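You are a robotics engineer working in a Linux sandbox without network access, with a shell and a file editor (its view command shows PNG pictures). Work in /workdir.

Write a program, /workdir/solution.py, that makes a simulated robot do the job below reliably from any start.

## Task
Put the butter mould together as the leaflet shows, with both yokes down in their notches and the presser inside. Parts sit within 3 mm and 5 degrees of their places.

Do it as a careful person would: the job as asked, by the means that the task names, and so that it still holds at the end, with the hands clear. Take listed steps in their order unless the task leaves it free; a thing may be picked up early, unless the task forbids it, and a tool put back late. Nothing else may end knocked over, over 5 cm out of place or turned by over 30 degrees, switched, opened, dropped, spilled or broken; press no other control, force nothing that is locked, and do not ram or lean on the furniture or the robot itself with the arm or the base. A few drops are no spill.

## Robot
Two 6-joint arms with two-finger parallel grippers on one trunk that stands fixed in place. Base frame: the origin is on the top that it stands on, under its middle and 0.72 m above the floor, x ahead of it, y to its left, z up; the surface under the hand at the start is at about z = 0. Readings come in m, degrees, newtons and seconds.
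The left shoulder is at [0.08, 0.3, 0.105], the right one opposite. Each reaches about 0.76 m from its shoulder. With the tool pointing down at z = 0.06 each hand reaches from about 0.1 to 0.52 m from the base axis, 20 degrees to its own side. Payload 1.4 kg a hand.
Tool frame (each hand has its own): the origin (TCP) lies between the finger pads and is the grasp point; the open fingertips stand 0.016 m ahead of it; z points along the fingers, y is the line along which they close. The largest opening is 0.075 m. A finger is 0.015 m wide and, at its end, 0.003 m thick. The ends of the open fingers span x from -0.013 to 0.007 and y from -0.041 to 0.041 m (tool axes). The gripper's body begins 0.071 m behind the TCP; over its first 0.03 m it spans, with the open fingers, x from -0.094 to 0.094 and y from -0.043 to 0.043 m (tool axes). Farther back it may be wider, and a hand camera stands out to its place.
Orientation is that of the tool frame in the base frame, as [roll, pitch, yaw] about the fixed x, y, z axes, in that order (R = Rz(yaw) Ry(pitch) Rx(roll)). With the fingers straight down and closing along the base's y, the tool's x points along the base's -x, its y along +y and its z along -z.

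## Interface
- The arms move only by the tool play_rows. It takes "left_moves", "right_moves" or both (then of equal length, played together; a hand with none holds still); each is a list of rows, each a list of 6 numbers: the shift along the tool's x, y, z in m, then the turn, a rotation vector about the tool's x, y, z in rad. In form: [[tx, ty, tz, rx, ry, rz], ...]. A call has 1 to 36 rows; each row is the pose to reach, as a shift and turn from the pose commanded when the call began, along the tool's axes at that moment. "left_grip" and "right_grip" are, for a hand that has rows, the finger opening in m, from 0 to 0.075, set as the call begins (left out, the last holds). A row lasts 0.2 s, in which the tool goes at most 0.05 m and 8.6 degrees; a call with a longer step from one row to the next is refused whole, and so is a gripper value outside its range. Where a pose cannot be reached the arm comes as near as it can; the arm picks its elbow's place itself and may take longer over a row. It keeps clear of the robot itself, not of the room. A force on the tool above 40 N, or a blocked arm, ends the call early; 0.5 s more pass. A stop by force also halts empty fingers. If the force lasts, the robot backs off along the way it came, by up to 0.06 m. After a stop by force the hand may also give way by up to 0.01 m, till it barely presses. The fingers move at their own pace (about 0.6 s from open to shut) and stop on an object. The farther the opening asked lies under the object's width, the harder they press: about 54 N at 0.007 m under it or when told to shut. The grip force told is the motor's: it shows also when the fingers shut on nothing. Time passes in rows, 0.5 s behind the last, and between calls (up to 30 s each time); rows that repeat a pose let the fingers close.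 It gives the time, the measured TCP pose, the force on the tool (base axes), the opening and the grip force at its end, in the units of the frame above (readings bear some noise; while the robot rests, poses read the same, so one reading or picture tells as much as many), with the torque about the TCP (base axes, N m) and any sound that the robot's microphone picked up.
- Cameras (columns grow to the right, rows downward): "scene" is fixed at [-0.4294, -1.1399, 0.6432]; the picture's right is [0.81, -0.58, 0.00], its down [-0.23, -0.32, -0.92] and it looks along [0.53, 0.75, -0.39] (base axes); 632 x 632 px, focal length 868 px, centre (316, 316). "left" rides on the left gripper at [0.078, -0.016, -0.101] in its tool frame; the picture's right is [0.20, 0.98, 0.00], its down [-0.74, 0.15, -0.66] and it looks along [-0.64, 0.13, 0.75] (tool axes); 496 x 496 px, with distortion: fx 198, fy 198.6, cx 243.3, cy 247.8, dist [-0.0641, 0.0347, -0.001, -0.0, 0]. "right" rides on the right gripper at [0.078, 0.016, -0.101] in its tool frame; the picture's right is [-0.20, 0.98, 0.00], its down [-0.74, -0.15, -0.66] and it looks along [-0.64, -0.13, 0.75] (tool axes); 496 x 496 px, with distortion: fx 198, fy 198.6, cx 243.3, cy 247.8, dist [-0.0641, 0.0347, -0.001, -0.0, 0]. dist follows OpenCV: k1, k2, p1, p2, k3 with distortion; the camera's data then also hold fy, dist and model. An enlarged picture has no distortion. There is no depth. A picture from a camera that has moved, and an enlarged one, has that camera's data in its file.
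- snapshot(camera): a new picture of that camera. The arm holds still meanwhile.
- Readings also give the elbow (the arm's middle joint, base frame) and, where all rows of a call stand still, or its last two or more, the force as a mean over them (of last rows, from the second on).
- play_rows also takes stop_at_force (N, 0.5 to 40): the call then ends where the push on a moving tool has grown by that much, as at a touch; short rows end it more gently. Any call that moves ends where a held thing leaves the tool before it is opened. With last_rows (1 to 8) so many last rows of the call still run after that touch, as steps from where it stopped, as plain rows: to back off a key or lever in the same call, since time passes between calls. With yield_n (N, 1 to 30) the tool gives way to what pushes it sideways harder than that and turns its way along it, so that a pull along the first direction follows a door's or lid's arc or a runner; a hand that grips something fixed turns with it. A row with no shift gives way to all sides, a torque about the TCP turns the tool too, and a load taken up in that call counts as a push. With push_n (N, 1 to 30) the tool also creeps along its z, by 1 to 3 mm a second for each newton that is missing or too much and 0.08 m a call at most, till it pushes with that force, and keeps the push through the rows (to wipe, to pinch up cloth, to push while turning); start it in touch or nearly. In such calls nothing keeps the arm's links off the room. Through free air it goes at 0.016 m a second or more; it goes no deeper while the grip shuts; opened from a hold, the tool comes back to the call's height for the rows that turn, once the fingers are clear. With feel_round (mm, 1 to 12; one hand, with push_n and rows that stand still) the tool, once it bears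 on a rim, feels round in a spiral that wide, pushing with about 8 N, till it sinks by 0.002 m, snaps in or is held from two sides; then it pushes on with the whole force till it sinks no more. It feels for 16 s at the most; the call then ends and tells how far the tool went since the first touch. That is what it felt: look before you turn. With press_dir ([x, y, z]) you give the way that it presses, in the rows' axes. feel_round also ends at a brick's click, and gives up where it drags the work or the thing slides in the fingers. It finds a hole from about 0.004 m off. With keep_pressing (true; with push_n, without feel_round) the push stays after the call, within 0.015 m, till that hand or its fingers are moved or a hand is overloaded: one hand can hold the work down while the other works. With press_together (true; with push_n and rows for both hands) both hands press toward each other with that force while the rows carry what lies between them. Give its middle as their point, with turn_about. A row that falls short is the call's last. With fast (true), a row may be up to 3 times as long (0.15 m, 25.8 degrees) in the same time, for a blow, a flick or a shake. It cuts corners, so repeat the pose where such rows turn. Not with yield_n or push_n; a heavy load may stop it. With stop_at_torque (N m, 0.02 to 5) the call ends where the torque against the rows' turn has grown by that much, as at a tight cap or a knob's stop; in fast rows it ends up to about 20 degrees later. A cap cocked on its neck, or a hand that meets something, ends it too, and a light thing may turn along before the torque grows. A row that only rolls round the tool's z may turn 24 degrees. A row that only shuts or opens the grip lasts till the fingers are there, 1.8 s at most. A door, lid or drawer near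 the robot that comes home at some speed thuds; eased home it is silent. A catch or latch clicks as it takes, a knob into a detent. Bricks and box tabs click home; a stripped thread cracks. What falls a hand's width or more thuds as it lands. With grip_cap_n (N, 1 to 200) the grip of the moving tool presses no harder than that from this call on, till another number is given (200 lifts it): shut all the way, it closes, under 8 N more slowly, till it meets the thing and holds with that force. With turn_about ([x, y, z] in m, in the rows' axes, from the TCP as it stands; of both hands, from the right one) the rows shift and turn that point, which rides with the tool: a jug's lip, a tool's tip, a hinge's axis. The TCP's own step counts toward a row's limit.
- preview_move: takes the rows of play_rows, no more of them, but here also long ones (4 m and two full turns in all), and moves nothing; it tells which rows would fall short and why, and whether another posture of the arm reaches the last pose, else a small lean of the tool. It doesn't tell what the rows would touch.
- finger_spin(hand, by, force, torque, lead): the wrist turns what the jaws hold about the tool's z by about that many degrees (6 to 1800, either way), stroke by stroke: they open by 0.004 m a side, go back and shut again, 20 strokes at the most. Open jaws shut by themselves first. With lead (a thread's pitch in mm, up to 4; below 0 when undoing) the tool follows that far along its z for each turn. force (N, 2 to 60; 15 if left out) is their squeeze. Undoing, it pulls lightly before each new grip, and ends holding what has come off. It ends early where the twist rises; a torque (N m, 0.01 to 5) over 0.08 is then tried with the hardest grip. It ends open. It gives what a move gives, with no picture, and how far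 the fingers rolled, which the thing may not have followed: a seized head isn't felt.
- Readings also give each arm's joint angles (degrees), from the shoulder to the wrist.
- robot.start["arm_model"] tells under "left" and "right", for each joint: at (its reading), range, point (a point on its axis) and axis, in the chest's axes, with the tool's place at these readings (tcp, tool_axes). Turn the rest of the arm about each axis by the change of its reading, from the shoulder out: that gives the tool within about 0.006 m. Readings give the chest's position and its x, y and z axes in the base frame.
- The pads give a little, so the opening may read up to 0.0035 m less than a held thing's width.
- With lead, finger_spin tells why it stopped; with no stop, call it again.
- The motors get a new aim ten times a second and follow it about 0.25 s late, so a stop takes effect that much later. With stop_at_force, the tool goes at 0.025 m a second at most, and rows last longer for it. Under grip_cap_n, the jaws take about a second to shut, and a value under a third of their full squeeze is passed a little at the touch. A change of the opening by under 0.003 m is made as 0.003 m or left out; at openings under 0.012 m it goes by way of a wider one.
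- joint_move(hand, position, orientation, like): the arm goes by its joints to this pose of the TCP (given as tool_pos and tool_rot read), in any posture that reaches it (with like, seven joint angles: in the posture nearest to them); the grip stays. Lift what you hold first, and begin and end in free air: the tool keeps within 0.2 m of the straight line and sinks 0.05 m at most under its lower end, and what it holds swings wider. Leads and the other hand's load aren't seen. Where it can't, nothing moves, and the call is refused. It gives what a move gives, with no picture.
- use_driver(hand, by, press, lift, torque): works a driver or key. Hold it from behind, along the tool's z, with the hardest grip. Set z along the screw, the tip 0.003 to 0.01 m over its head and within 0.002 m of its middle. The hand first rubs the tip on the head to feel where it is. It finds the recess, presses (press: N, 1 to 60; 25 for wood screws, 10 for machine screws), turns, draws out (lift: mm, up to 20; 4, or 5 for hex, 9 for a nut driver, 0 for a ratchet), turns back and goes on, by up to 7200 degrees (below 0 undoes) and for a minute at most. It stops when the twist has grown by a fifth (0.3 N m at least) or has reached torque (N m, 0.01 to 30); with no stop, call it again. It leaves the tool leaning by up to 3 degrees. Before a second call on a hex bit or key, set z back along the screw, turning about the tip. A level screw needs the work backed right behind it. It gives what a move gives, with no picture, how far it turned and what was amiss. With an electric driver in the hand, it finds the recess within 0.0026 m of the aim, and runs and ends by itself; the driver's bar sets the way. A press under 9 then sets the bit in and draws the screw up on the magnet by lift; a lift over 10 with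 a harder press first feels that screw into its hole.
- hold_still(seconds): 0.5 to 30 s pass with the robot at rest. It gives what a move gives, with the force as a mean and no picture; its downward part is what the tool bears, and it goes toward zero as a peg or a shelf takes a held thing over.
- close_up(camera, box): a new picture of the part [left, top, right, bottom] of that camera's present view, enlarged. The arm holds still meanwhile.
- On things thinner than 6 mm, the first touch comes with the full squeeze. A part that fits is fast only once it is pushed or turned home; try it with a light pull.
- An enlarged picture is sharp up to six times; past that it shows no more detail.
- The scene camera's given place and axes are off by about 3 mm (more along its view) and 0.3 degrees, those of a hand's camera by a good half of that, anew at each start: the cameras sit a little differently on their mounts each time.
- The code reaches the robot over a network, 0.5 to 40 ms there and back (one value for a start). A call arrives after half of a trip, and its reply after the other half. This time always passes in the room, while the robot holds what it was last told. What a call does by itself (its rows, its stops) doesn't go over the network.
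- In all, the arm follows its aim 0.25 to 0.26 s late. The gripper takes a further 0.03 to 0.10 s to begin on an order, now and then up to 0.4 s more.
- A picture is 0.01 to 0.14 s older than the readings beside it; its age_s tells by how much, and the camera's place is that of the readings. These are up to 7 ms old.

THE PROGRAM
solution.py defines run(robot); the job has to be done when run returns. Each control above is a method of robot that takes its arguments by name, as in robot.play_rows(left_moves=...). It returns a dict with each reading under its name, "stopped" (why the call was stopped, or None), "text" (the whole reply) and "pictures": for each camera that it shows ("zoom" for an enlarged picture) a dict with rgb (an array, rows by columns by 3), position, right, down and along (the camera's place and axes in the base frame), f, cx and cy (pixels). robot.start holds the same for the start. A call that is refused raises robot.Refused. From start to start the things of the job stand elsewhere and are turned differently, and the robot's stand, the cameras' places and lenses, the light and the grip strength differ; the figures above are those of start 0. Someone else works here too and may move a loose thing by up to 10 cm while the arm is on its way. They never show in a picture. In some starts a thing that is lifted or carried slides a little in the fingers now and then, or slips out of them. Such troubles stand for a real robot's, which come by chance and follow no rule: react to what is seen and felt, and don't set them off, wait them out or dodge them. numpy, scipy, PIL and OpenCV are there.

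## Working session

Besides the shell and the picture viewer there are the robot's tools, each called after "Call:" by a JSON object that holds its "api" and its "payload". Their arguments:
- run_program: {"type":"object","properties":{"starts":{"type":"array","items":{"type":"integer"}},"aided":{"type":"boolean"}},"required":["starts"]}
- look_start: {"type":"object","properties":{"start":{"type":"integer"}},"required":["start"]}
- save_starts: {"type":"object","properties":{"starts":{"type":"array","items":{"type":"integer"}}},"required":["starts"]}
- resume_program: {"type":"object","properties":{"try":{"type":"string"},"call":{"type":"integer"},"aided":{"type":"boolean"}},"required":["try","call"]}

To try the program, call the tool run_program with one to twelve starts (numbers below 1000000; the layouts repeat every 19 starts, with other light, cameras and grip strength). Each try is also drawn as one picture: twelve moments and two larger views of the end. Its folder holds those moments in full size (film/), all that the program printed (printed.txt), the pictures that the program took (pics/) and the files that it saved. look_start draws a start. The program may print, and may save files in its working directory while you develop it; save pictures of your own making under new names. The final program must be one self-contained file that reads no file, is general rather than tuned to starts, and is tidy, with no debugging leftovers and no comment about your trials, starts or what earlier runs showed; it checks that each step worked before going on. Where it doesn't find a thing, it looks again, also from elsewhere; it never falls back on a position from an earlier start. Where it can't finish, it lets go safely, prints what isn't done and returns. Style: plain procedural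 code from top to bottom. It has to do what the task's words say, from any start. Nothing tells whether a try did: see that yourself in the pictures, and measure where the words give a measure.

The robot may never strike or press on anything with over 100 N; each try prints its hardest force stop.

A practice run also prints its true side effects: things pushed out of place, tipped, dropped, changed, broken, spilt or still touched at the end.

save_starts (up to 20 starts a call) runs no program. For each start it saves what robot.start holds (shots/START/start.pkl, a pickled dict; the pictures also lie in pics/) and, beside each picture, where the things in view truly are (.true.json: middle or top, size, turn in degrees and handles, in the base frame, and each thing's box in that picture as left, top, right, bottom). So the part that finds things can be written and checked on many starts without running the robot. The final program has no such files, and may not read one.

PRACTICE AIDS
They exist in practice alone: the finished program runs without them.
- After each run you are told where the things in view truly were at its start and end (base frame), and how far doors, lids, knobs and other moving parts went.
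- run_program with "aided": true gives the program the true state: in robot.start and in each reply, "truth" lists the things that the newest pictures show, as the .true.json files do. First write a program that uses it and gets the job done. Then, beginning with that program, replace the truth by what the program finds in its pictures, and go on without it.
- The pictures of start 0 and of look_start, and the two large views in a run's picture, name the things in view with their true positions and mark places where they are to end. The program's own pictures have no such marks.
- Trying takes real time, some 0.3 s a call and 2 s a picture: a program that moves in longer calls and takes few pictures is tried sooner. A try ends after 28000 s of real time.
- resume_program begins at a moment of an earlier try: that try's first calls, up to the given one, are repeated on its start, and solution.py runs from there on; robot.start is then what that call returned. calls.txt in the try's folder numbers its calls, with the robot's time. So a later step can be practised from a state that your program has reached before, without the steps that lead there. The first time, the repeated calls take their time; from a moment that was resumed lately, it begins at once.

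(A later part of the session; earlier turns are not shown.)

Call:
{"api": "run_program", "payload": {"starts": [25,24,22], "aided": true}}

```text
start 25: the program ran to its end; ended at 58 s after 25 calls; force stops 0; side effects: none; picture: runs/022_start25/film.png
truly, at the start (base frame, m): carved mould base middle [0.396, -0.184, 0.011], turned -129.0 degrees; mould side middle [0.345, 0.068, 0.046], turned 0.0 degrees; mould end middle [0.325, -0.384, 0.046], turned -90.0 degrees; mould yoke middle [0.47, 0.238, 0.019], turned 111.0 degrees; mould side middle [0.345, 0.012, 0.046], turned 0.0 degrees; mould end middle [0.325, -0.436, 0.046], turned -90.0 degrees; mould yoke middle [0.346, 0.124, 0.019], turned 95.0 degrees; butter presser middle [0.349, -0.586, 0.05], turned 72.0 degrees; leaflet middle [0.648, -0.266, 0.133], turned -85.0 degrees; cream crock middle [0.685, 0.3, 0.075], turned -90.0 degrees
truly, at the end (base frame, m): carved mould base middle [0.396, -0.184, 0.011], turned -129.0 degrees; mould side middle [0.345, 0.068, 0.046], turned 0.0 degrees; mould end middle [0.325, -0.384, 0.046], turned -90.0 degrees; mould yoke middle [0.47, 0.238, 0.019], turned 111.0 degrees; mould side middle [0.345, 0.017, 0.046], turned 0.0 degrees; mould end middle [0.325, -0.436, 0.046], turned -90.0 degrees; mould yoke middle [0.346, 0.124, 0.019], turned 95.0 degrees; butter presser middle [0.349, -0.586, 0.05], turned 72.0 degrees; leaflet middle [0.648, -0.266, 0.133], turned -85.0 degrees; cream crock middle [0.685, 0.3, 0.075], turned -90.0 degrees
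[25] side 2 is not between the fingers

start 24: the program ran to its end; ended at 95 s after 61 calls; force stops 0; side effects: none; picture: runs/022_start24/film.png
truly, at the start (base frame, m): carved mould base middle [0.236, 0.029, 0.011], turned 15.0 degrees; mould side middle [0.345, 0.268, 0.046], turned 0.0 degrees; mould end middle [0.325, -0.184, 0.046], turned -90.0 degrees; mould yoke middle [0.213, 0.345, 0.019], turned 89.0 degrees; mould side middle [0.345, 0.212, 0.046], turned 0.0 degrees; mould end middle [0.325, -0.236, 0.046], turned -90.0 degrees; mould yoke middle [0.444, -0.033, 0.019], turned -179.0 degrees; butter presser middle [0.237, -0.408, 0.05], turned 47.0 degrees; leaflet middle [0.615, 0.016, 0.133], turned -97.0 degrees; butter crock middle [0.695, -0.46, 0.045], turned -90.0 degrees; cream crock middle [0.685, 0.5, 0.075], turned -90.0 degrees
truly, at the end (base frame, m): carved mould base middle [0.229, 0.027, 0.011], turned 15.0 degrees; mould side middle [0.238, -0.008, 0.05], turned -165.0 degrees; mould end middle [0.325, -0.184, 0.046], turned -90.0 degrees; mould yoke middle [0.213, 0.345, 0.019], turned 89.0 degrees; mould side middle [0.345, 0.212, 0.046], turned 0.0 degrees; mould end middle [0.325, -0.236, 0.046], turned -90.0 degrees; mould yoke middle [0.444, -0.033, 0.019], turned -179.0 degrees; butter presser middle [0.237, -0.408, 0.05], turned 47.0 degrees; leaflet middle [0.615, 0.016, 0.133], turned -97.0 degrees
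[31] t 60.0 tool [350.5 266.7  77.8] part-tool [-5.5  2.3  6.2] 1 0.0116 51.8
[33] t 61.4 tool [352.2 266.9  77.9] part-tool [-7.2  2.1  7.1] 1 0.0116 51.7
[34] t 64.0 tool [351.4 266.8 132.7] part-tool [-6.4  2.2  6.3] 1 0.0116 52.7
[36] t 74.0 tool [254.    4.3 124.7] part-tool [ 0.  -8.3  2.3] 6 0.0116 52.5
[38] t 77.3 tool [252.7   1.4  69.5] part-tool [-3.7 -4.4  4.5] 7 0.0116 51.8
[41] t 79.2 tool [253.2   2.8  71.7] part-tool [-3.2 -4.8  3.3] 7 0.0116 51.6
[42] t 85.8 tool [241.9  -3.5  46.1] part-tool [-3.9 -4.5  4.9] 1 0.0116 51.8
[43] t 88.1 tool [241.3  -3.1  44.6] part-tool [-3.3 -3.9  5.4] 0 0.0116 52.4
[44] t 89.2 tool [241.8  -3.2  45.1] part-tool [-3.8 -3.8  4.9] 0 0.0116 51.8
[47] t 90.9 tool [241.7  -2.3  45.4] part-tool [-3.7 -4.7  4.6] 0 0.0116 52.2

start 22: the program ran to its end; ended at 82 s after 55 calls; force stops 0; side effects: none; picture: runs/022_start22/film.png
truly, at the start (base frame, m): carved mould base middle [0.278, -0.187, 0.011], turned -140.0 degrees; mould side middle [0.345, 0.018, 0.046], turned 0.0 degrees; mould end middle [0.325, -0.434, 0.046], turned -90.0 degrees; mould yoke middle [0.314, 0.086, 0.019], turned -107.0 degrees; mould side middle [0.345, -0.038, 0.046], turned 0.0 degrees; mould end middle [0.325, -0.486, 0.046], turned -90.0 degrees; mould yoke middle [0.486, 0.122, 0.019], turned -144.0 degrees; butter presser middle [0.53, -0.467, 0.05], turned 65.0 degrees; cream crock middle [0.685, 0.25, 0.075], turned -90.0 degrees
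truly, at the end (base frame, m): carved mould base middle [0.279, -0.182, 0.011], turned -140.0 degrees; mould side middle [0.345, 0.018, 0.046], turned 0.0 degrees; mould end middle [0.325, -0.434, 0.046], turned -90.0 degrees; mould yoke middle [0.314, 0.086, 0.019], turned -107.0 degrees; mould side middle [0.257, -0.155, 0.05], turned 40.0 degrees; mould end middle [0.325, -0.486, 0.046], turned -90.0 degrees; mould yoke middle [0.486, 0.122, 0.019], turned -144.0 degrees; butter presser middle [0.53, -0.467, 0.05], turned 65.0 degrees; leaflet middle [0.631, -0.169, 0.133], turned -93.0 degrees
[28] t 54.3 tool [340.4 -38.7  76.9] part-tool [ 3.6 -0.3  4.1] 1 0.0116 50.0
[30] t 55.9 tool [340.1 -38.2  75.1] part-tool [ 2.9 -0.8  5.9] 1 0.0116 50.1
[31] t 58.4 tool [340.7 -38.8 134.1] part-tool [ 2.3 -1.2  6.9] 1 0.0116 50.2
[32] t 62.3 tool [ 246.4 -160.8  127.9] part-tool [ 2.6 -0.2  6.1] 7 0.0116 49.8
[34] t 65.4 tool [ 246.9 -160.5   67.2] part-tool [ 6.1 -0.5  5.8] 7 0.0116 50.1
[37] t 72.4 tool [ 253.  -152.6   45.5] part-tool [ 4.  -1.4  5.5] 1 0.0116 50.0
[38] t 74.8 tool [ 252.3 -152.9   43.9] part-tool [ 4.7 -2.1  6.1] 0 0.0116 50.8
[39] t 75.9 tool [ 252.5 -152.6   44.2] part-tool [ 4.5 -2.4  5.8] 0 0.0116 49.8
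[42] t 77.7 tool [ 252.7 -153.3   43.7] part-tool [ 4.3 -1.7  6.3] 0 0.0116 50.2
```

```bash
cd /workdir; ls; wc -l src/*.py dev/*.py; cat src/a_geom.py
```

```text
__pycache__
dev
pics
runs
shots
solution.py
src
start0
   254 src/a_geom.py
   539 src/b_vision.py
   178 src/c_motion.py
   301 src/d_plan.py
    66 src/e_job.py
   344 src/f_steps.py
    58 dev/arm_err.py
     8 dev/crop.py
   130 dev/debug.py
    51 dev/dims.py
    10 dev/ed.py
    30 dev/kin0.py
    27 dev/lib.py
     9 dev/m.py
     9 dev/mont.py
     8 dev/overlay.py
    35 dev/reach.py
    21 dev/rect.py
    12 dev/t1.py
    26 dev/t2.py
    17 dev/t_err.py
    16 dev/t_face.py
    15 dev/t_find.py
    16 dev/t_leaf.py
    10 dev/t_lock.py
    23 dev/t_lock2.py
    11 dev/t_lock3.py
    22 dev/t_own.py
     4 dev/t_plan.py
    17 dev/t_res.py
    12 dev/t_route.py
    11 dev/t_slack.py
    26 dev/t_slide.py
    33 dev/tones.py
    76 dev/vis0.py
    21 dev/x_deep.py
    13 dev/x_dropstop.py
    15 dev/x_endtest.py
     6 dev/x_survey.py
  2480 total
"""Put the butter mould together: two sides, two ends, two yokes, the presser.

The parts are known shapes. Their edges are matched to the pictures, which
tells both where they are and how far the arms are from what they read. Each
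part is then led into its place along a path on which the fit guides it.

Lengths are in metres and angles in radians, except that at() and the tables
of shapes and paths are in millimetres, and turn() and these tables in degrees.
"""
import copy
import itertools

import cv2
import numpy as np
from numpy.linalg import inv, norm
from scipy.ndimage import distance_transform_edt, gaussian_filter1d, maximum_filter1d
from scipy.spatial.transform import Rotation

MM = 1e-3
DEG = np.pi / 180
HANDS = ("left", "right")


class Setback(Exception):
    """A step did not work. The job goes on from how things then stand."""


# ---------------------------------------------------------------- geometry

def at(x=0, y=0, z=0):
    pose = np.eye(4)
    pose[:3, 3] = x * MM, y * MM, z * MM
    return pose


def spin(axis, angle):
    """Poses turned about axis 0, 1 or 2, one for each angle."""
    angle = np.asarray(angle, float)
    pose = np.tile(np.eye(4), angle.shape + (1, 1))
    a, b = (axis + 1) % 3, (axis + 2) % 3
    pose[..., a, a] = pose[..., b, b] = np.cos(angle)
    pose[..., b, a] = np.sin(angle)
    pose[..., a, b] = -np.sin(angle)
    return pose


def turn(x=0, y=0, z=0):
    return spin(2, z * DEG) @ spin(1, y * DEG) @ spin(0, x * DEG)


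def pose_of(twist):
    """The pose for a shift and a rotation vector."""
    pose = np.eye(4)
    pose[:3, :3] = Rotation.from_rotvec(twist[3:]).as_matrix()
    pose[:3, 3] = twist[:3]
    return pose


def levelled(pose, z):
    """A pose stood upright at this height."""
    return at(*pose[:2, 3] / MM, z / MM) @ spin(2, np.arctan2(pose[1, 0], pose[0, 0]))


def twist_of(pose):
    return np.concatenate([pose[..., :3, 3], Rotation.from_matrix(pose[..., :3, :3]).as_rotvec()], -1)


def moved(pose, points):
    return points @ np.swapaxes(pose[..., :3, :3], -1, -2) + pose[..., None, :3, 3]


def corners(box):
    return np.array(list(itertools.product(*box)))


def lattice(box, step):
    """Points on the faces of a box, no farther apart than step."""
    axes = [np.linspace(lo, hi, int(np.ceil((hi - lo) / step)) + 1) for lo, hi in box]
    points = corners(axes)
    return points[np.isclose(points[:, :, None], np.asarray(box)).any((1, 2))]


# -------------------------------------------------------------- kinematics

JOINT_LOW = np.array([-115, -45, 20, -87, -75, -117]) * DEG
JOINT_HIGH = np.array([115, 105, 155, 87, 75, 117]) * DEG


def arm_frames(arm, q):
    """Frames of the upper arm, the forearm, the wrist and the tool at joint angles q."""
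    shoulder = arm["foot"] @ spin(2, q[..., 0]) @ at(20) @ spin(1, q[..., 1])
    forearm = shoulder @ at(z=264) @ spin(1, q[..., 2])
    wrist = forearm @ at(-60, 0, 245) @ spin(1, q[..., 3]) @ at(z=74)
    return shoulder, forearm, wrist, wrist @ spin(0, q[..., 4]) @ spin(2, q[..., 5]) @ at(44, 0, 166)


def tool_at(arm, q):
    return arm_frames(arm, q)[3]


def joints_for(arm, tool):
    """Joint angles for tool poses, elbow up; NaN where a pose is out of reach."""
    wrist = inv(arm["foot"]) @ tool @ at(-44, 0, -166)
    x, y, z = (wrist[..., i, 3] for i in range(3))
    swing = np.arctan2(y, x)
    axes = spin(2, -swing) @ wrist
    pitch = np.arctan2(axes[..., 0, 2], axes[..., 2, 2]) % (2 * np.pi)
    out = np.hypot(x, y) - 0.020 - 0.074 * np.sin(pitch)
    up = z - 0.074 * np.cos(pitch)
    upper, fore = 0.264, np.hypot(0.245, 0.060)
    cosine = (out ** 2 + up ** 2 - upper ** 2 - fore ** 2) / (2 * upper * fore)
    bend = np.arccos(np.where(np.abs(cosine) < 1, cosine, np.nan))
    shoulder = np.arctan2(out, up) - np.arctan2(fore * np.sin(bend), upper + fore * np.cos(bend))
    elbow = bend + np.arctan2(0.060, 0.245)
    return np.stack([swing, shoulder, elbow, pitch - shoulder - elbow,
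                     -np.arcsin(np.clip(axes[..., 1, 2], -1, 1)),
                     np.arctan2(axes[..., 1, 0], axes[..., 1, 1])], -1)


def jacobian(arm, q, point=np.eye(4)):
    """Twist of a frame fixed to the tool, in its own axes, for each joint's turn."""
    here = inv(tool_at(arm, q) @ point)
    return twist_of(here @ tool_at(arm, q + 1e-5 * np.eye(6)) @ point).T / 1e-5


# ------------------------------------------------------------------ shapes
# A part's frame has its origin in the middle of its underside, x along its
# length and z up. A tone is the log brightness of a face that looks up, that
# of an upright face, and the log ratio of red to blue, all against the bench.

def span(middle, width):
    return [middle - width / 2, middle + width / 2]


def block(length, width, height):
    return [span(0, length), span(0, width), [0, height]]


def make_shape(tone, solid, cut=(), extra=()):
    """Boxes and edge samples of solid less cut; extra boxes only hide and obstruct."""
    solid, cut, extra = (np.reshape(b, (-1, 3, 2)) * MM for b in (solid, cut, extra))
    grid = [np.unique(np.concatenate([solid, cut])[:, axis]) for axis in range(3)]
    cells = np.stack(np.meshgrid(*[(g[1:] + g[:-1]) / 2 for g in grid], indexing="ij"), -1)[..., None, :]
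    in_solid, in_cut = (((cells > b[..., 0]) & (cells < b[..., 1])).all(-1).any(-1) for b in (solid, cut))
    full = in_solid & ~in_cut

    boxes, covered = [], ~full
    for low in np.argwhere(full):
        if not covered[tuple(low)]:
            high = low + 1
            for axis, step in enumerate(np.eye(3, dtype=int)):
                while high[axis] < full.shape[axis] and full[tuple(map(slice, low, high + step))].all():
                    high += step
            covered[tuple(map(slice, low, high))] = True
            boxes.append([[g[a], g[b]] for g, a, b in zip(grid, low, high)])

    points, along, outward, edge = [], [], [], []
    for a in range(3):
        b, c = (a + 1) % 3, (a + 2) % 3
        padded = np.pad(full, 1).transpose(a, b, c)
        for j, k in np.ndindex(len(grid[b]), len(grid[c])):
            start = 0
            for around, run in itertools.groupby(map(tuple, padded[:, j:j + 2, k:k + 2].reshape(-1, 4))):
                stop = start + len(list(run))
                if sum(around) % 2:
                    first, last = grid[a][start - 1], grid[a][stop - 1]
                    count = max(min(7, int((last - first) / MM)), int((last - first) / (4 * MM)))
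                    away = np.array([0, *(np.array(around) @ [[1, 1], [1, -1], [-1, 1], [-1, -1]])])
                    edge += [len(edge)] * count
                    for place in np.linspace(first, last, count + 2)[1:-1]:
                        points.append(np.roll([place, grid[b][j], grid[c][k]], a))
                        along.append(np.eye(3)[a])
                        outward.append(np.roll(away, a))
                start = stop
    boxes = np.concatenate([boxes, extra])
    return {"tone": tone, "boxes": boxes, "points": np.array(points), "along": np.array(along),
            "outward": np.array(outward, float), "edge": np.array(edge), "hull": np.concatenate([solid, extra]),
            "bounds": np.stack([boxes[..., 0].min(0), boxes[..., 1].max(0)], -1),
            "skin": np.vstack([lattice(box, 16 * MM) for box in np.concatenate([solid, extra])])}


BOTH = (1, -1)
SHAPES = {
    "base": make_shape((0.41, -0.10, 0.56), [block(204, 108, 22)],
                       [[span(0, 184.8), span(36 * s, 12.8), [12, 22]] for s in BOTH]
                       + [[span(60 * s, 10.8), span(0, 72), [12, 22]] for s in BOTH]),
    "side": make_shape((0.39, -0.08, 0.60), [block(184, 12, 75)],
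                       [[span(60 * s, 11), [-6, -2], [0, 75]] for s in BOTH]
                       + [[span(78 * s, 15), span(0, 12), [67, 75]] for s in BOTH]),
    "end": make_shape((0.04, -0.39, 0.94), [block(66.8, 10, 75)]),
    "yoke": make_shape((-0.19, -0.70, 0.58), [block(109, 14, 38)], [block(85, 14, 22)]),
    "presser": make_shape((0.25, -0.09, 0.68), [block(108, 58, 14)],
                          extra=[block(20, 20, 70), [span(0, 26), span(0, 26), [68, 100]]]),
    "side rack": make_shape((-0.70, -0.80, 0.63), [block(212, 86, 18)]),
    "end rack": make_shape((-0.62, -0.80, 0.63), [block(95, 80, 18)]),
    "leaflet": make_shape((0.75, 0.75, 0.10), [[span(0, 420), [0, 305], [0, 2]]]),
}
THINGS = ("base", "side rack", "end rack", "leaflet", "presser",
          "side 1", "side 2", "end 1", "end 2", "yoke 1", "yoke 2")
FIXED = ("side rack", "end rack", "leaflet")
IN_RACK = {"side rack": {"side 1": at(0, 28, 8), "side 2": at(0, -28, 8)},
           "end rack": {"end 1": at(0, 26, 8), "end 2": at(0, -26, 8)}}
LEAFLET_LEAN = turn(x=60, z=-90)
KNOB = np.array([span(0, 14), span(0, 14), [78, 94]]) * MM

# The places of the parts in the base's frame, in the leaflet's order. The
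# sides' housings look inward.
SEATS = {
    "side": [turn(z=a) @ at(0, 36, 12) for a in (0, 180)],
    "end": [turn(z=a) @ at(0, 60, 12) for a in (90, 270)],
    "yoke": [turn(z=a) @ at(0, 78, 57) for a in (90, 270)],
    "presser": [at(z=22)],
}
# Turns that leave a part looking the same.
SAME = {"side": [turn()], "end": [turn(), turn(z=180)], "yoke": [turn(), turn(z=180)],
        "presser": [turn(), turn(z=180)]}


def kind_of(name):
    return name.rstrip(" 12")


def shape_of(name):
    return SHAPES[kind_of(name)]


# One finger in the tool's frame, from its inner face outward.
FINGER = np.array([[x, y, z] for x, thick, z in [(7, 4, 17), (-9, 4, 17), (20, 17, -55), (22, 17, -72),
                                                 (-44, 12, -42), (-70, 17, -68)]
                   for y in (0, thick)]) * MM

# The arm as balls (x, y, z, radius) in the frames that arm_frames() gives.
FINGER_BALLS = np.array([[x, radius, z, radius] for z, back, front, radius in
                         [(14, -7, 5, 2), (4, -13, 6, 2.6), (-6, -18, 7, 3.3), (-18, -25, 9, 4.2),
                          (-30, -32, 10, 5), (-44, -40, 12, 6), (-58, -53, 14, 7)]
                         for x in np.linspace(back, front, int((front - back) / 14) + 2)]) * MM
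LINK_BALLS = [np.array(balls) * MM for balls in (
    [[0, 0, z, 45] for z in (120, 155, 190, 225, 264)],
    [[-40, 0, 0, 50]] + [[-60, 0, z, 40] for z in (35, 70, 105, 140, 175, 210, 245)],
    [[0, 0, -35, 42], [0, 0, 0, 40], [-35, 0, 0, 40], [-65, 0, 0, 40]],
    [[x, y, -78, 14] for x in np.linspace(-82, 6, 5) for y in np.linspace(-43, 43, 5)]
    + [[-44, 0, z, 34] for z in (-105, -135)] + [[0, 0, -128, 16], [25, 0, -124, 16], [52, 0, -120, 18], [85, 0, -110, 30]])]


def fingers(opening):
    return [(FINGER + [0, opening / 2, 0]) * [1, s, 1] for s in BOTH]


def arm_balls(arm, q, opening):
    """Middles, at joint angles q, and radii of the balls that cover the arm."""
    jaws = [(FINGER_BALLS + [0, opening / 2, 0, 0]) * [1, s, 1, 1] for s in BOTH]
    links = LINK_BALLS[:3] + [np.vstack(LINK_BALLS[3:] + jaws)]
    middles = [moved(frame, balls[:, :3]) for frame, balls in zip(arm_frames(arm, q), links)]
    return np.concatenate(middles, -2), np.vstack(links)[:, 3]
```

```bash
cd /workdir; cat src/b_vision.py
```

```text
# ------------------------------------------------------------------ belief
# The belief holds the poses of the things, for each camera the offsets of its
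# arm's joints and a further slack of its pose, and one covariance over all of
# these. A thing that is on a hand or on the base has its pose in that frame.

CAMERAS = HANDS + ("scene",)
SLOT = {key: np.arange(6) + 6 * i for i, key in enumerate(
    [(camera, part) for camera in CAMERAS for part in ("offset", "slack")] + list(THINGS))}


def spread(x, y, z, about_x, about_y, about_z, frame=np.eye(4)):
    """Covariance of a twist with these deviations along and about the axes of a frame."""
    deviations = np.array([x * MM, y * MM, z * MM, about_x * DEG, about_y * DEG, about_z * DEG])
    axes = np.kron(np.eye(2), frame[:3, :3])
    axes[:3, 3:] = np.cross(frame[:3, 3], frame[:3, :3].T).T
    return axes @ np.diag(deviations ** 2) @ axes.T


def lying_spread(pose, shift, yaw):
    """Covariance, in its own axes, of a thing that may shift and turn on the bench."""
    level = np.eye(4)
    level[:3, :3] = pose[:3, :3].T
    return spread(shift, shift, 0.02 * shift, 0.02 * yaw, 0.02 * yaw, yaw, level)


SLACK = spread(2, 2, 2, 0.35, 0.35, 0.35)


def new_belief(arms):
    belief = {"pose": {}, "on": {}, "cov": np.eye(6 * len(SLOT)) * 1e-10,
              "offset": {camera: np.zeros(6) for camera in CAMERAS},
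              "slack": {camera: np.zeros(6) for camera in CAMERAS}}
    for hand, arm in arms.items():
        to_joints = inv(jacobian(arm, arm["q"]))
        widen(belief, (hand, "offset"),
              to_joints @ spread(9, 9, 7, 3, 3, 3) @ to_joints.T + np.eye(6) * (0.3 * DEG) ** 2)
        widen(belief, (hand, "slack"), SLACK)
    widen(belief, ("scene", "slack"), spread(3, 3, 5, 0.3, 0.3, 0.3))
    return belief


def widen(belief, key, cov):
    belief["cov"][np.ix_(SLOT[key], SLOT[key])] += cov


def fade(belief, key, kept, cov):
    """Keep only this share of what is known of an unknown; the rest has this covariance."""
    belief["cov"][SLOT[key]] *= kept
    belief["cov"][:, SLOT[key]] *= kept
    widen(belief, key, (1 - kept ** 2) * cov)


def put(belief, name, pose, cov, on=None):
    belief["pose"][name] = pose
    belief["on"][name] = on
    fade(belief, name, 0, cov)


def corrected(belief, change):
    belief = copy.deepcopy(belief)
    for camera, part in itertools.product(CAMERAS, ("offset", "slack")):
        belief[part][camera] += change[SLOT[camera, part]]
    for name, pose in belief["pose"].items():
        belief["pose"][name] = pose @ pose_of(change[SLOT[name]])
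    return belief


def standing(belief):
    """The poses in the robot's frame of the things that no hand holds."""
    return {name: belief["pose"]["base"] @ pose if belief["on"][name] else pose
            for name, pose in belief["pose"].items() if belief["on"][name] not in HANDS}


def true_tool(belief, arm, q):
    return tool_at(arm, q + belief["offset"][arm["hand"]]) @ pose_of(belief["slack"][arm["hand"]])


def motor_joints(belief, arm, tool):
    """What the joints have to read for the tool to be truly at these poses."""
    return joints_for(arm, tool @ inv(pose_of(belief["slack"][arm["hand"]]))) - belief["offset"][arm["hand"]]


# ---------------------------------------------------------------- pictures

def camera_pose(picture):
    pose = np.eye(4)
    pose[:3, :3] = Rotation.from_matrix(np.transpose([picture[k] for k in ("right", "down", "along")])).as_matrix()
    pose[:3, 3] = picture["position"]
    return pose


def as_tones(logs):
    return np.stack([logs.mean(-1), logs[..., 0] - logs[..., 2]], -1)


def make_view(belief, camera, picture, arms):
    """A picture with its camera, its tones against the bench, and what the robot leaves open of it."""
    colours = cv2.GaussianBlur(picture["rgb"].astype(np.float32), (0, 0), 0.7) + 12
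    arm = arms.get(camera)
    view = {"camera": camera, "arms": copy.deepcopy(arms), "colours": colours, "given": camera_pose(picture),
            "f": picture["f"], "centre": np.array([picture["cx"], picture["cy"]]) - 0.5}
    hidden = np.zeros(colours.shape[:2], np.uint8)
    if arm:
        view["arms"][camera]["q"] = joints_for(arm, view["given"] @ inv(arm["mount"]))
        palm = corners([[-0.1, 0.021], [-0.058, 0.058], [-0.13, -0.066]])
        for points in fingers(arm["width"]) + [palm]:
            paint(hidden, view, moved(inv(arm["mount"]), points))
        rays = pixel_rays(view, np.indices(hidden.shape)[::-1].reshape(2, -1).T) @ arm["mount"][:3, :3].T
        hidden[(rays[:, 2] < -0.45 * rays[:, 0]).reshape(hidden.shape)] = 1
    for other in arms.values():
        if other is not arm:
            middles, radii = arm_balls(other, other["q"] + belief["offset"][other["hand"]], other["width"])
            middles = moved(from_world(belief, view), np.vstack([middles, other["foot"][:3, 3]]))
            for middle, radius in zip(middles, [*radii, 0.06]):
                if middle[2] > 0.1:
                    cv2.circle(hidden, project(view, middle).astype(int), int(radius * view["f"] / middle[2]), 1, -1)
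    view["open"] = cv2.erode(1 - hidden, np.ones((7, 7), np.uint8), borderValue=0) > 0
    tones = as_tones(np.log(colours))
    grey = view["open"] & (np.abs(tones[..., 1]) < 0.2) & (np.abs(tones[..., 0] - 4.6) < 0.5)
    view["tones"] = tones - (np.median(tones[grey], 0) if grey.sum() > 500 else np.float32([4.65, 0]))
    return view


def from_world(belief, view):
    """The pose of the robot's frame in that of the view's camera."""
    arm = view["arms"].get(view["camera"])
    if arm:
        return inv(true_tool(belief, arm, arm["q"]) @ arm["mount"])
    return inv(view["given"] @ pose_of(belief["slack"][view["camera"]]))


def project(view, points):
    return points[..., :2] / np.maximum(points[..., 2:], 0.01) * view["f"] + view["centre"]


def pixel_rays(view, pixels):
    return np.c_[(pixels - view["centre"]) / view["f"], np.ones(len(pixels))]


def paint(mask, view, points):
    if points[:, 2].max() > 0.02:
        cv2.fillConvexPoly(mask, cv2.convexHull(project(view, points).round().astype(np.int32)), 1)


def lookup(layer, pixels):
    """Values of a layer at pixels; outside it, those of its rim."""
    column = np.clip(pixels[..., 0] + 0.5, 0, layer.shape[1] - 1).astype(int)
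    row = np.clip(pixels[..., 1] + 0.5, 0, layer.shape[0] - 1).astype(int)
    return layer[row, column]


def in_camera(belief, view):
    """The poses of the known things in the camera's frame, and the direction of up."""
    world = from_world(belief, view)
    poses = {name: world @ pose for name, pose in standing(belief).items()}
    for arm in view["arms"].values():
        if arm["load"]:
            poses[arm["load"]] = world @ true_tool(belief, arm, arm["q"]) @ belief["pose"][arm["load"]]
    return poses, world[:3, 2]


def cast(poses, up, rays):
    """For rays from the camera: how far the first thing is, in ray lengths, and its tone there."""
    reach = np.full(len(rays), np.inf)
    tone = np.zeros((len(rays), 2))
    for name, pose in poses.items():
        shape = shape_of(name)
        eye = inv(pose)[:3, 3]
        pace = 1 / (rays @ pose[:3, :3] + 1e-12)
        ends = (shape["bounds"] - eye[:, None]) * pace[:, :, None]
        near = np.flatnonzero(ends.min(2).max(1).clip(0) < ends.max(2).min(1))
        ends = (shape["boxes"] - eye[:, None]) * pace[near, None, :, None]
        entries = ends.min(3)
        entry = entries.max(2)
        entry[(entry > ends.max(3).min(2)) | (entry < 0)] = np.inf
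        first = entry.argmin(1)
        hit = entry.min(1) < reach[near]
        which = near[hit]
        axis = entries[hit, first[hit]].argmax(1)
        reach[which] = entry.min(1)[hit]
        lit = (-np.sign(pace[which, axis]) * (up @ pose[:3, :3])[axis]).clip(0)
        if name == "base":
            lit *= eye[2] + reach[which] / pace[which, 2] > 0.02
        top, upright, red = shape["tone"]
        tone[which] = np.c_[upright + (top - upright) * lit, np.full(len(which), red)]
    return reach, tone


def visible_edges(belief, view, names):
    """The edge samples of these things that should show, with the step in tone across each."""
    poses, up = in_camera(belief, view)
    edges = {"name": [], "index": [], "step": [], "axis": [], "fellows": [], "own": []}
    for name in names:
        shape, pose = shape_of(name), poses[name]
        points = moved(pose, shape["points"] + 0.1 * MM * shape["outward"])
        pixels = project(view, points)
        # The near half of what a hand holds lies before its fingers.
        own = (belief["on"][name] == view["camera"]) & (moved(belief["pose"][name], shape["points"])[:, 0] > 15 * MM)
        own &= ((pixels > 8) & (pixels < len(view["open"]) - 8)).all(1)
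        index = np.flatnonzero((points[:, 2] > 0.03) & (own | lookup(view["open"], pixels)))
        index = index[cast(poses, up, points[index])[0] > 1]
        pixels, normals, _ = edge_geometry(view, pose, shape, index)
        step = np.zeros((len(index), 2))
        for shown, scene in ((True, poses), (False, {name: pose})):
            rows = lookup(view["open"], pixels) == shown
            for way in BOTH:
                step[rows] += way * cast(scene, up, pixel_rays(view, (pixels + way * 1.3 * normals)[rows]))[1]
        strong = norm(step, axis=1) > 0.25
        index = index[strong]
        edges["name"] += [name] * len(index)
        edges["index"] += list(index)
        edges["step"] += list(step[strong])
        edges["axis"] += list(shape["along"][index].argmax(1))
        edges["fellows"] += list(np.bincount(shape["edge"][index])[shape["edge"][index]])
        edges["own"] += list(own[index])
    return {key: np.array(values) for key, values in edges.items()}


def edge_geometry(view, pose, shape, index):
    """Pixels and normals of edge samples, and how a shift of the sample moves it along the normal."""
    points = moved(pose, shape["points"][index])
    pixels = project(view, points)
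    along = project(view, points + MM * shape["along"][index] @ pose[:3, :3].T) - pixels
    normals = along[:, ::-1] * [1, -1] / (norm(along, axis=1, keepdims=True) + 1e-9)
    depth = np.maximum(points[:, 2:], 0.01)
    return pixels, normals, np.c_[normals, -(normals * points[:, :2] / depth).sum(1)] * view["f"] / depth


def linearise(belief, view, edges):
    """Pixels and normals of the edges, and their motion along the normals with each unknown."""
    poses, _ = in_camera(belief, view)
    count, camera = len(edges["name"]), view["camera"]
    carrier = inv(view["arms"][camera]["mount"]) if camera in HANDS else np.eye(4)
    pixels, normals, slope = np.zeros((count, 2)), np.zeros((count, 2)), np.zeros((count, 6 * len(SLOT)))
    for name in np.unique(edges["name"]):
        rows = np.flatnonzero(edges["name"] == name)
        shape, pose, index = shape_of(name), poses[name], edges["index"][rows]
        pixels[rows], normals[rows], pull = edge_geometry(view, pose, shape, index)
        movers = [(name, pose, 1), ((camera, "slack"), carrier, -1)]
        on = belief["on"][name]
        if on:
            movers.append(((on, "slack") if on in HANDS else on, pose @ inv(belief["pose"][name]), 1))
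        for key, frame, sign in movers:
            along = sign * pull @ frame[:3, :3]
            lever = moved(inv(frame) @ pose, shape["points"][index])
            slope[np.ix_(rows, SLOT[key])] += np.c_[along, np.cross(lever, along)]
    for hand, arm in view["arms"].items():
        slope[:, SLOT[hand, "offset"]] = slope[:, SLOT[hand, "slack"]] @ jacobian(arm, arm["q"])
    return pixels, normals, slope


def profiles(view, edges, pixels, normals, reach):
    """Along each normal, every half pixel within reach: the gradient in the expected direction."""
    offsets = np.arange(-2 * reach - 1, 2 * reach + 2) / 2
    line = pixels[:, None] + offsets[:, None] * normals[:, None]
    colours = 0
    for aside in (-1.2, 0, 1.2):
        spots = (line + aside * (normals[:, ::-1] * [1, -1])[:, None]).astype(np.float32)
        colours += cv2.remap(view["colours"], spots, None, cv2.INTER_CUBIC, borderMode=cv2.BORDER_REPLICATE)
    # A logarithm would shift an edge toward its dark side, so short profiles are only scaled.
    tones = as_tones(np.log(colours.clip(1)) if reach > 5 else colours / colours.mean(1, keepdims=True))
    direction = edges["step"] * [0.7, 1]
    direction /= norm(direction, axis=1, keepdims=True)
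    shown = lookup(view["open"], line[:, 1:-1]) | edges["own"][:, None]
    return ((tones[:, 2:] - tones[:, :-2]) * direction[:, None]).sum(2) * shown


def ridges(gradient):
    return (gradient > 0.02) & (gradient >= maximum_filter1d(gradient, 5, axis=1))


def rough_change(belief, view, edges, rows, unknowns, rng):
    """Search some unknowns, within their covariance, for the change that best lays these edges on the picture's."""
    change = np.zeros(6 * len(SLOT))
    if len(rows) < 25:
        return change
    rows = rng.permutation(rows)[:350]
    edges = {key: values[rows] for key, values in edges.items()}
    pixels, normals, slope = linearise(belief, view, edges)
    root = np.linalg.cholesky(belief["cov"][np.ix_(unknowns, unknowns)] + 1e-12 * np.eye(len(unknowns)))
    slope = slope[:, unknowns] @ root
    doubt = np.percentile(norm(slope, axis=1), 80)
    if doubt < 0.8:
        return change
    reach = int(min(4 * doubt + 4, 70))
    gradient = profiles(view, edges, pixels, normals, reach)
    marks = ridges(gradient) * (gradient / 0.07).clip(0, 1)
    marks[:, [0, -1]] = 0
    tries = rng.normal(size=(2500, len(unknowns))) * 1.2
    tries[0] = 0
    for scatter in (0.45, 0.28, 0.17, 0.1, 0.06, 0.04):
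        blur = 2 * max(0.7, 0.8 * scatter * doubt)
        worth = (gaussian_filter1d(marks, blur, axis=1) * blur * 2.5).clip(0, 1).astype(np.float32)
        bins = (2 * (tries @ slope.T + reach) + 0.5).clip(0, 4 * reach).astype(int)
        score = worth[np.arange(len(rows)), bins].mean(1) - 1.4 * (tries ** 2).sum(1) / len(rows)
        best = tries[np.argsort(-score)[:30]]
        tries = np.vstack([best, np.zeros(len(unknowns)),
                           np.repeat(best, 25, 0) + scatter * rng.normal(size=(750, len(unknowns)))])
    change[unknowns] = root @ best[0]
    return change


def nearest_ridges(view, edges, pixels, normals, reach):
    """How far along its normal each edge lies in the picture, and how clearly it shows."""
    gradient = profiles(view, edges, pixels, normals, reach + 1)
    offsets = np.arange(-2 * reach - 2, 2 * reach + 3) / 2
    worth = ridges(gradient) * gradient.clip(0, 0.15) * np.exp(-(offsets / reach) ** 2)
    peak = worth[:, 1:-1].argmax(1) + 1
    before, top, after = (gradient[np.arange(len(peak)), peak + i] for i in (-1, 0, 1))
    fine = (0.25 * (before - after) / np.minimum(before - 2 * top + after, -1e-6)).clip(-0.5, 0.5)
    return offsets[peak] + fine, (top / 0.06).clip(0, 1) * (worth[:, 1:-1].max(1) > 0)


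def share_found(found, axes):
    """The share of a thing's edges that were found; less if those of one direction are mostly missing."""
    by_axis = [found[axes == axis].mean() + 0.3 for axis in range(3) if (axes == axis).sum() >= 20]
    return min([found.sum() / max(len(found), 1)] + by_axis)


def match(prior, view, names, rng, guess=0):
    """The belief after matching these things to the view, and for each: edges in view, and the share found.

    The search begins with the offsets of the camera's arm changed by guess.
    """
    nothing = copy.deepcopy(prior), {name: (0, 0.0) for name in names}
    unknowns = np.r_[SLOT[view["camera"], "offset"], SLOT[view["camera"], "slack"]]
    change = np.zeros(6 * len(SLOT))
    change[unknowns[:6]] = guess
    edges = visible_edges(corrected(prior, change), view, names)
    if len(edges["name"]) < 10:
        return nothing
    rows = np.flatnonzero([prior["on"][name] not in HANDS for name in edges["name"]])
    change += rough_change(corrected(prior, change), view, edges, rows, unknowns, rng)
    edges = visible_edges(corrected(prior, change), view, names)
    for name in sorted(names):
        rows = np.flatnonzero([name in (other, prior["on"][other]) for other in edges["name"]])
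        on = prior["on"][name]
        unknowns = np.r_[SLOT[name], SLOT[on, "slack"]] if on in HANDS and on != view["camera"] else SLOT[name]
        change += rough_change(corrected(prior, change), view, edges, rows, unknowns, rng)

    stiffness = inv(prior["cov"])
    for step, reach in enumerate((4, 3, 3, 2, 2, 2, 2)):
        belief = corrected(prior, change)
        if step in (0, 3):
            edges = visible_edges(belief, view, names)
            if len(edges["name"]) < 10:
                return nothing
        pixels, normals, slope = linearise(belief, view, edges)
        offset, clear = nearest_ridges(view, edges, pixels, normals, reach)
        # The samples of one edge share most of their error. The bevels of a part
        # close to the lens, and the leaflet's print, pass for their edges.
        blur = np.where(edges["own"], 2, 1) * np.where(edges["name"] == "leaflet", 2.2, 1)
        weight = clear / (1 + (3.5 * offset / reach) ** 2) / (0.4 + 0.1 * edges["fellows"]) / blur ** 4
        total = stiffness + slope.T @ (slope * weight[:, None])
        change += np.linalg.solve(total, slope.T @ (weight * offset) - stiffness @ change)
    belief = corrected(prior, change)
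    belief["cov"] = (inv(total) + inv(total).T) / 2
    found = (np.abs(offset) < np.where(edges["own"], 1.7, 1)) & (clear > 0.5)
    each = {name: edges["name"] == name for name in names}
    return belief, {name: (rows.sum(), share_found(found[rows], edges["axis"][rows])) for name, rows in each.items()}


def group_of(belief, name):
    """The things that go together under this name, with their poses in its frame."""
    return {name: np.eye(4), **{other: pose for other, pose in belief["pose"].items() if belief["on"][other] == name}}


def tally(seen, names):
    """How many edge samples of these things are in view, and the share of them found."""
    count = sum(seen[name][0] for name in names)
    return count, sum(seen[name][0] * seen[name][1] for name in names) / max(count, 1)


def loosened(belief, names, slid=0):
    """The belief with room for these things to have been pushed, or to have slid about so many mm in the fingers."""
    belief = copy.deepcopy(belief)
    for name in names:
        pose = belief["pose"][name]
        if belief["on"][name]:
            belief["pose"][name] = pose = pose @ at(z=-slid)
            widen(belief, name, spread(5, 0, 5, 0, 7, 0, inv(pose)))
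        else:
            widen(belief, name, lying_spread(pose, 10, 6) + spread(0, 0, 0, 4 * (kind_of(name) in ("side", "end")), 0, 0))
    return belief


def best_match(state, view, names):
    """The best of several matches. The camera of an arm whose errors are not yet known gets more of them."""
    prior, camera, rng = state["belief"], view["camera"], state["rng"]
    slot = SLOT[camera, "offset"]
    attempts, enough = (3, 0.7) if camera in state["trusted"] else (12, 0.85)
    best, best_share, guess = None, -1, 0
    for attempt in range(attempts):
        belief, seen = match(prior, view, names, rng, guess)
        count, share = tally(seen, set(names) - {"leaflet"})
        if share > best_share:
            best, best_share = (belief, seen), share
        if best_share > enough or count == 0:
            break
        if attempt % 2:
            guess = 0.7 * rng.multivariate_normal(np.zeros(6), prior["cov"][np.ix_(slot, slot)])
        else:
            guess = best[0]["offset"][camera] - prior["offset"][camera]
    return best


def update(state, view):
    """Take a view into the belief, and note in it which things it confirms and which it contradicts."""
    prior, camera = state["belief"], view["camera"]
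    names = [name for name in prior["pose"] if name != "leaflet" or not state["surveyed"]]

    def share(seen, name):
        return tally(seen, group_of(prior, name))[1]

    def below(limit, count):
        return [name for name in names if tally(seen, group_of(prior, name))[0] >= count and share(seen, name) < limit]

    belief, seen = best_match(state, view, names)
    count, overall = tally(seen, set(names) - {"leaflet"})
    if count > 200 and overall > 0.8:
        state["trusted"].add(camera)
    if camera not in state["trusted"]:
        view.update(seen=seen, confirms=set(), denies=set())
        return
    unchanged = prior
    for slid in (0, 9, 18, 27):
        doubtful = [name for name in below(0.6 if slid else 0.7, 35) if name not in FIXED
                    and (prior["on"][name] in HANDS or prior["on"][name] is None and not slid)]
        if doubtful:
            again = match(loosened(unchanged, doubtful, slid), view, names, state["rng"])[1]
            shifted = [name for name in doubtful if again[name][0] >= 25 and share(again, name) > max(
                share(seen, name) + 0.15, 0.5 if prior["on"][name] and not slid else 0.7)]
            if shifted:
                prior = loosened(unchanged, shifted, slid)
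                belief, seen = match(prior, view, names, state["rng"])
    astray = {member for name in below(0.5, 20) for member in group_of(prior, name)}
    if astray:
        belief, again = match(prior, view, [name for name in names if name not in astray], state["rng"])
        seen.update(again)
    state["belief"] = belief
    view.update(seen=seen, confirms={name for name in names if name not in astray and seen[name][0] >= 25},
                denies={name for name in astray if seen[name][0] >= 40})


# ------------------------------------------------------------------ search

def outline_pairs(group, rest, face, margin):
    """Points just inside and just outside the faces of a resting group that look this way, and their tones."""
    inner, outer, tones = [], [], []
    for member, pose in group.items():
        shape, pose = shape_of(member), rest @ pose
        points, outward = moved(pose, shape["points"]), shape["outward"] @ pose[:3, :3].T
        rim = (points @ face > (points @ face).max() - 3 * MM) & (outward @ face > 0.5)
        for along in shape["along"].T:
            index = np.flatnonzero(rim & (along > 0))
            index = index[np.linspace(0, len(index) - 1, min(len(index), 14)).astype(int)]
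            flat = (outward[index] - face) * margin
            inner += list(points[index] - flat)
            outer += list(points[index] + flat)
            tones += [shape["tone"][::2]] * len(index)
    return np.array(inner), np.array(outer), np.array(tones)


def explained(belief, view, but=()):
    """The pixels that known things cover."""
    mask = np.zeros(view["open"].shape, np.uint8)
    for name, pose in in_camera(belief, view)[0].items():
        if name not in but:
            for box in shape_of(name)["boxes"]:
                paint(mask, view, moved(pose, corners(box)))
    return mask > 0


def likely_poses(belief, view, group, rest):
    """The poses on the bench at which the view best shows the outline of a resting group of things."""
    world = from_world(belief, view)
    free = view["open"] & ~explained(belief, view, group)
    layers = np.dstack([cv2.GaussianBlur(view["tones"], (0, 0), 0.8), free]).astype(np.float32)
    if "leaflet" in group:
        inner, outer, tones = outline_pairs(group, rest, rest[:3, 2], 9 * MM)
        spots, yaws = corners([np.arange(0.36, 0.7, 0.01), np.arange(-0.7, 0.7, 0.01), [0]]), np.arange(-36, 37, 3)
    else:
        inner, outer, tones = outline_pairs(group, rest, np.eye(3)[2], 3.5 * MM)
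        spots, yaws = corners([np.arange(0.04, 0.66, 0.005), np.arange(-0.8, 0.8, 0.005), [0]]), np.arange(-88, 89, 4)
        middle = lookup(layers, project(view, moved(world, spots + [0, 0, inner[:, 2].min()])))
        spots = spots[(middle[:, 1] > 0.25) & (middle[:, 2] > 0)][:30000]
    if len(spots) == 0:
        return []
    origins = moved(world, spots).astype(np.float32)[:, None]
    score = np.zeros((len(yaws), len(spots)))
    for i, yaw in enumerate(yaws):
        axes = (world @ turn(z=yaw))[:3, :3].T
        a, b = (cv2.remap(layers, project(view, origins + points @ axes).astype(np.float32), None, cv2.INTER_NEAREST)
                for points in (inner, outer))
        suits = (np.abs(a[..., 0] - tones[:, 0]) < 0.55) & (np.abs(a[..., 1] - tones[:, 1]) < 0.35) & (a[..., 2] > 0)
        score[i] = (suits * ((a - b)[..., :2].max(2) / 0.2).clip(0, 1)).mean(1)
    poses = []
    while len(poses) < 4 and score.max() > 0.3:
        i, j = np.unravel_index(score.argmax(), score.shape)
        poses.append(at(*spots[j] / MM) @ turn(z=yaws[i]) @ rest)
        score[np.ix_(np.abs((yaws - yaws[i] + 90) % 180 - 90) < 20, norm(spots - spots[j], axis=1) < 0.018)] = 0
    return poses


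def tone_share(belief, view, name, box):
    """The share of what should show of a thing, within a box in its frame, that has about its tone in the view."""
    poses, up = in_camera(belief, view)
    rays = moved(poses[name], np.random.default_rng(0).uniform(*box.T, size=(400, 3)))
    reach, tone = cast(poses, up, rays)
    mine = np.isfinite(reach) & (cast({name: poses[name]}, up, rays)[0] <= reach) & lookup(view["open"], project(view, rays))
    error = np.abs(lookup(view["tones"], project(view, rays[mine])) - tone[mine])
    return (error < [0.6, 0.35]).all(1).sum() / max(mine.sum(), 40)


def search(state, view, name, rest):
    """Seek a thing that rests like this all over a view, and take it into the belief if it is there."""
    best, best_share = None, 0.55 if name == "leaflet" else 0.68
    group = {**group_of(state["belief"], name), **IN_RACK.get(name, {})}
    for pose in likely_poses(state["belief"], view, group, rest):
        trial = copy.deepcopy(state["belief"])
        for member, local in group.items():
            if trial["on"].get(member) != "base":
                put(trial, member, pose @ local, lying_spread(pose @ local, 10, 3))
        trial, seen = match(trial, view, list(group), state["rng"])
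        count, share = tally(seen, group)
        expected = sum(len(shape_of(member)["points"]) for member in group)
        if share > best_share and count > 0.2 * expected and tone_share(trial, view, name, shape_of(name)["bounds"]) > 0.65:
            best, best_share = trial, share
    if best:
        state["belief"] = best
    return best is not None


def relocate(state, view, name):
    """Seek a thing that is not where it was, or has not been seen yet."""
    rest = LEAFLET_LEAN if name == "leaflet" else levelled(state["belief"]["pose"].get(name, np.eye(4)), 0)
    return search(state, view, name, at(*-rest[:3, 3] / MM) @ rest)
```

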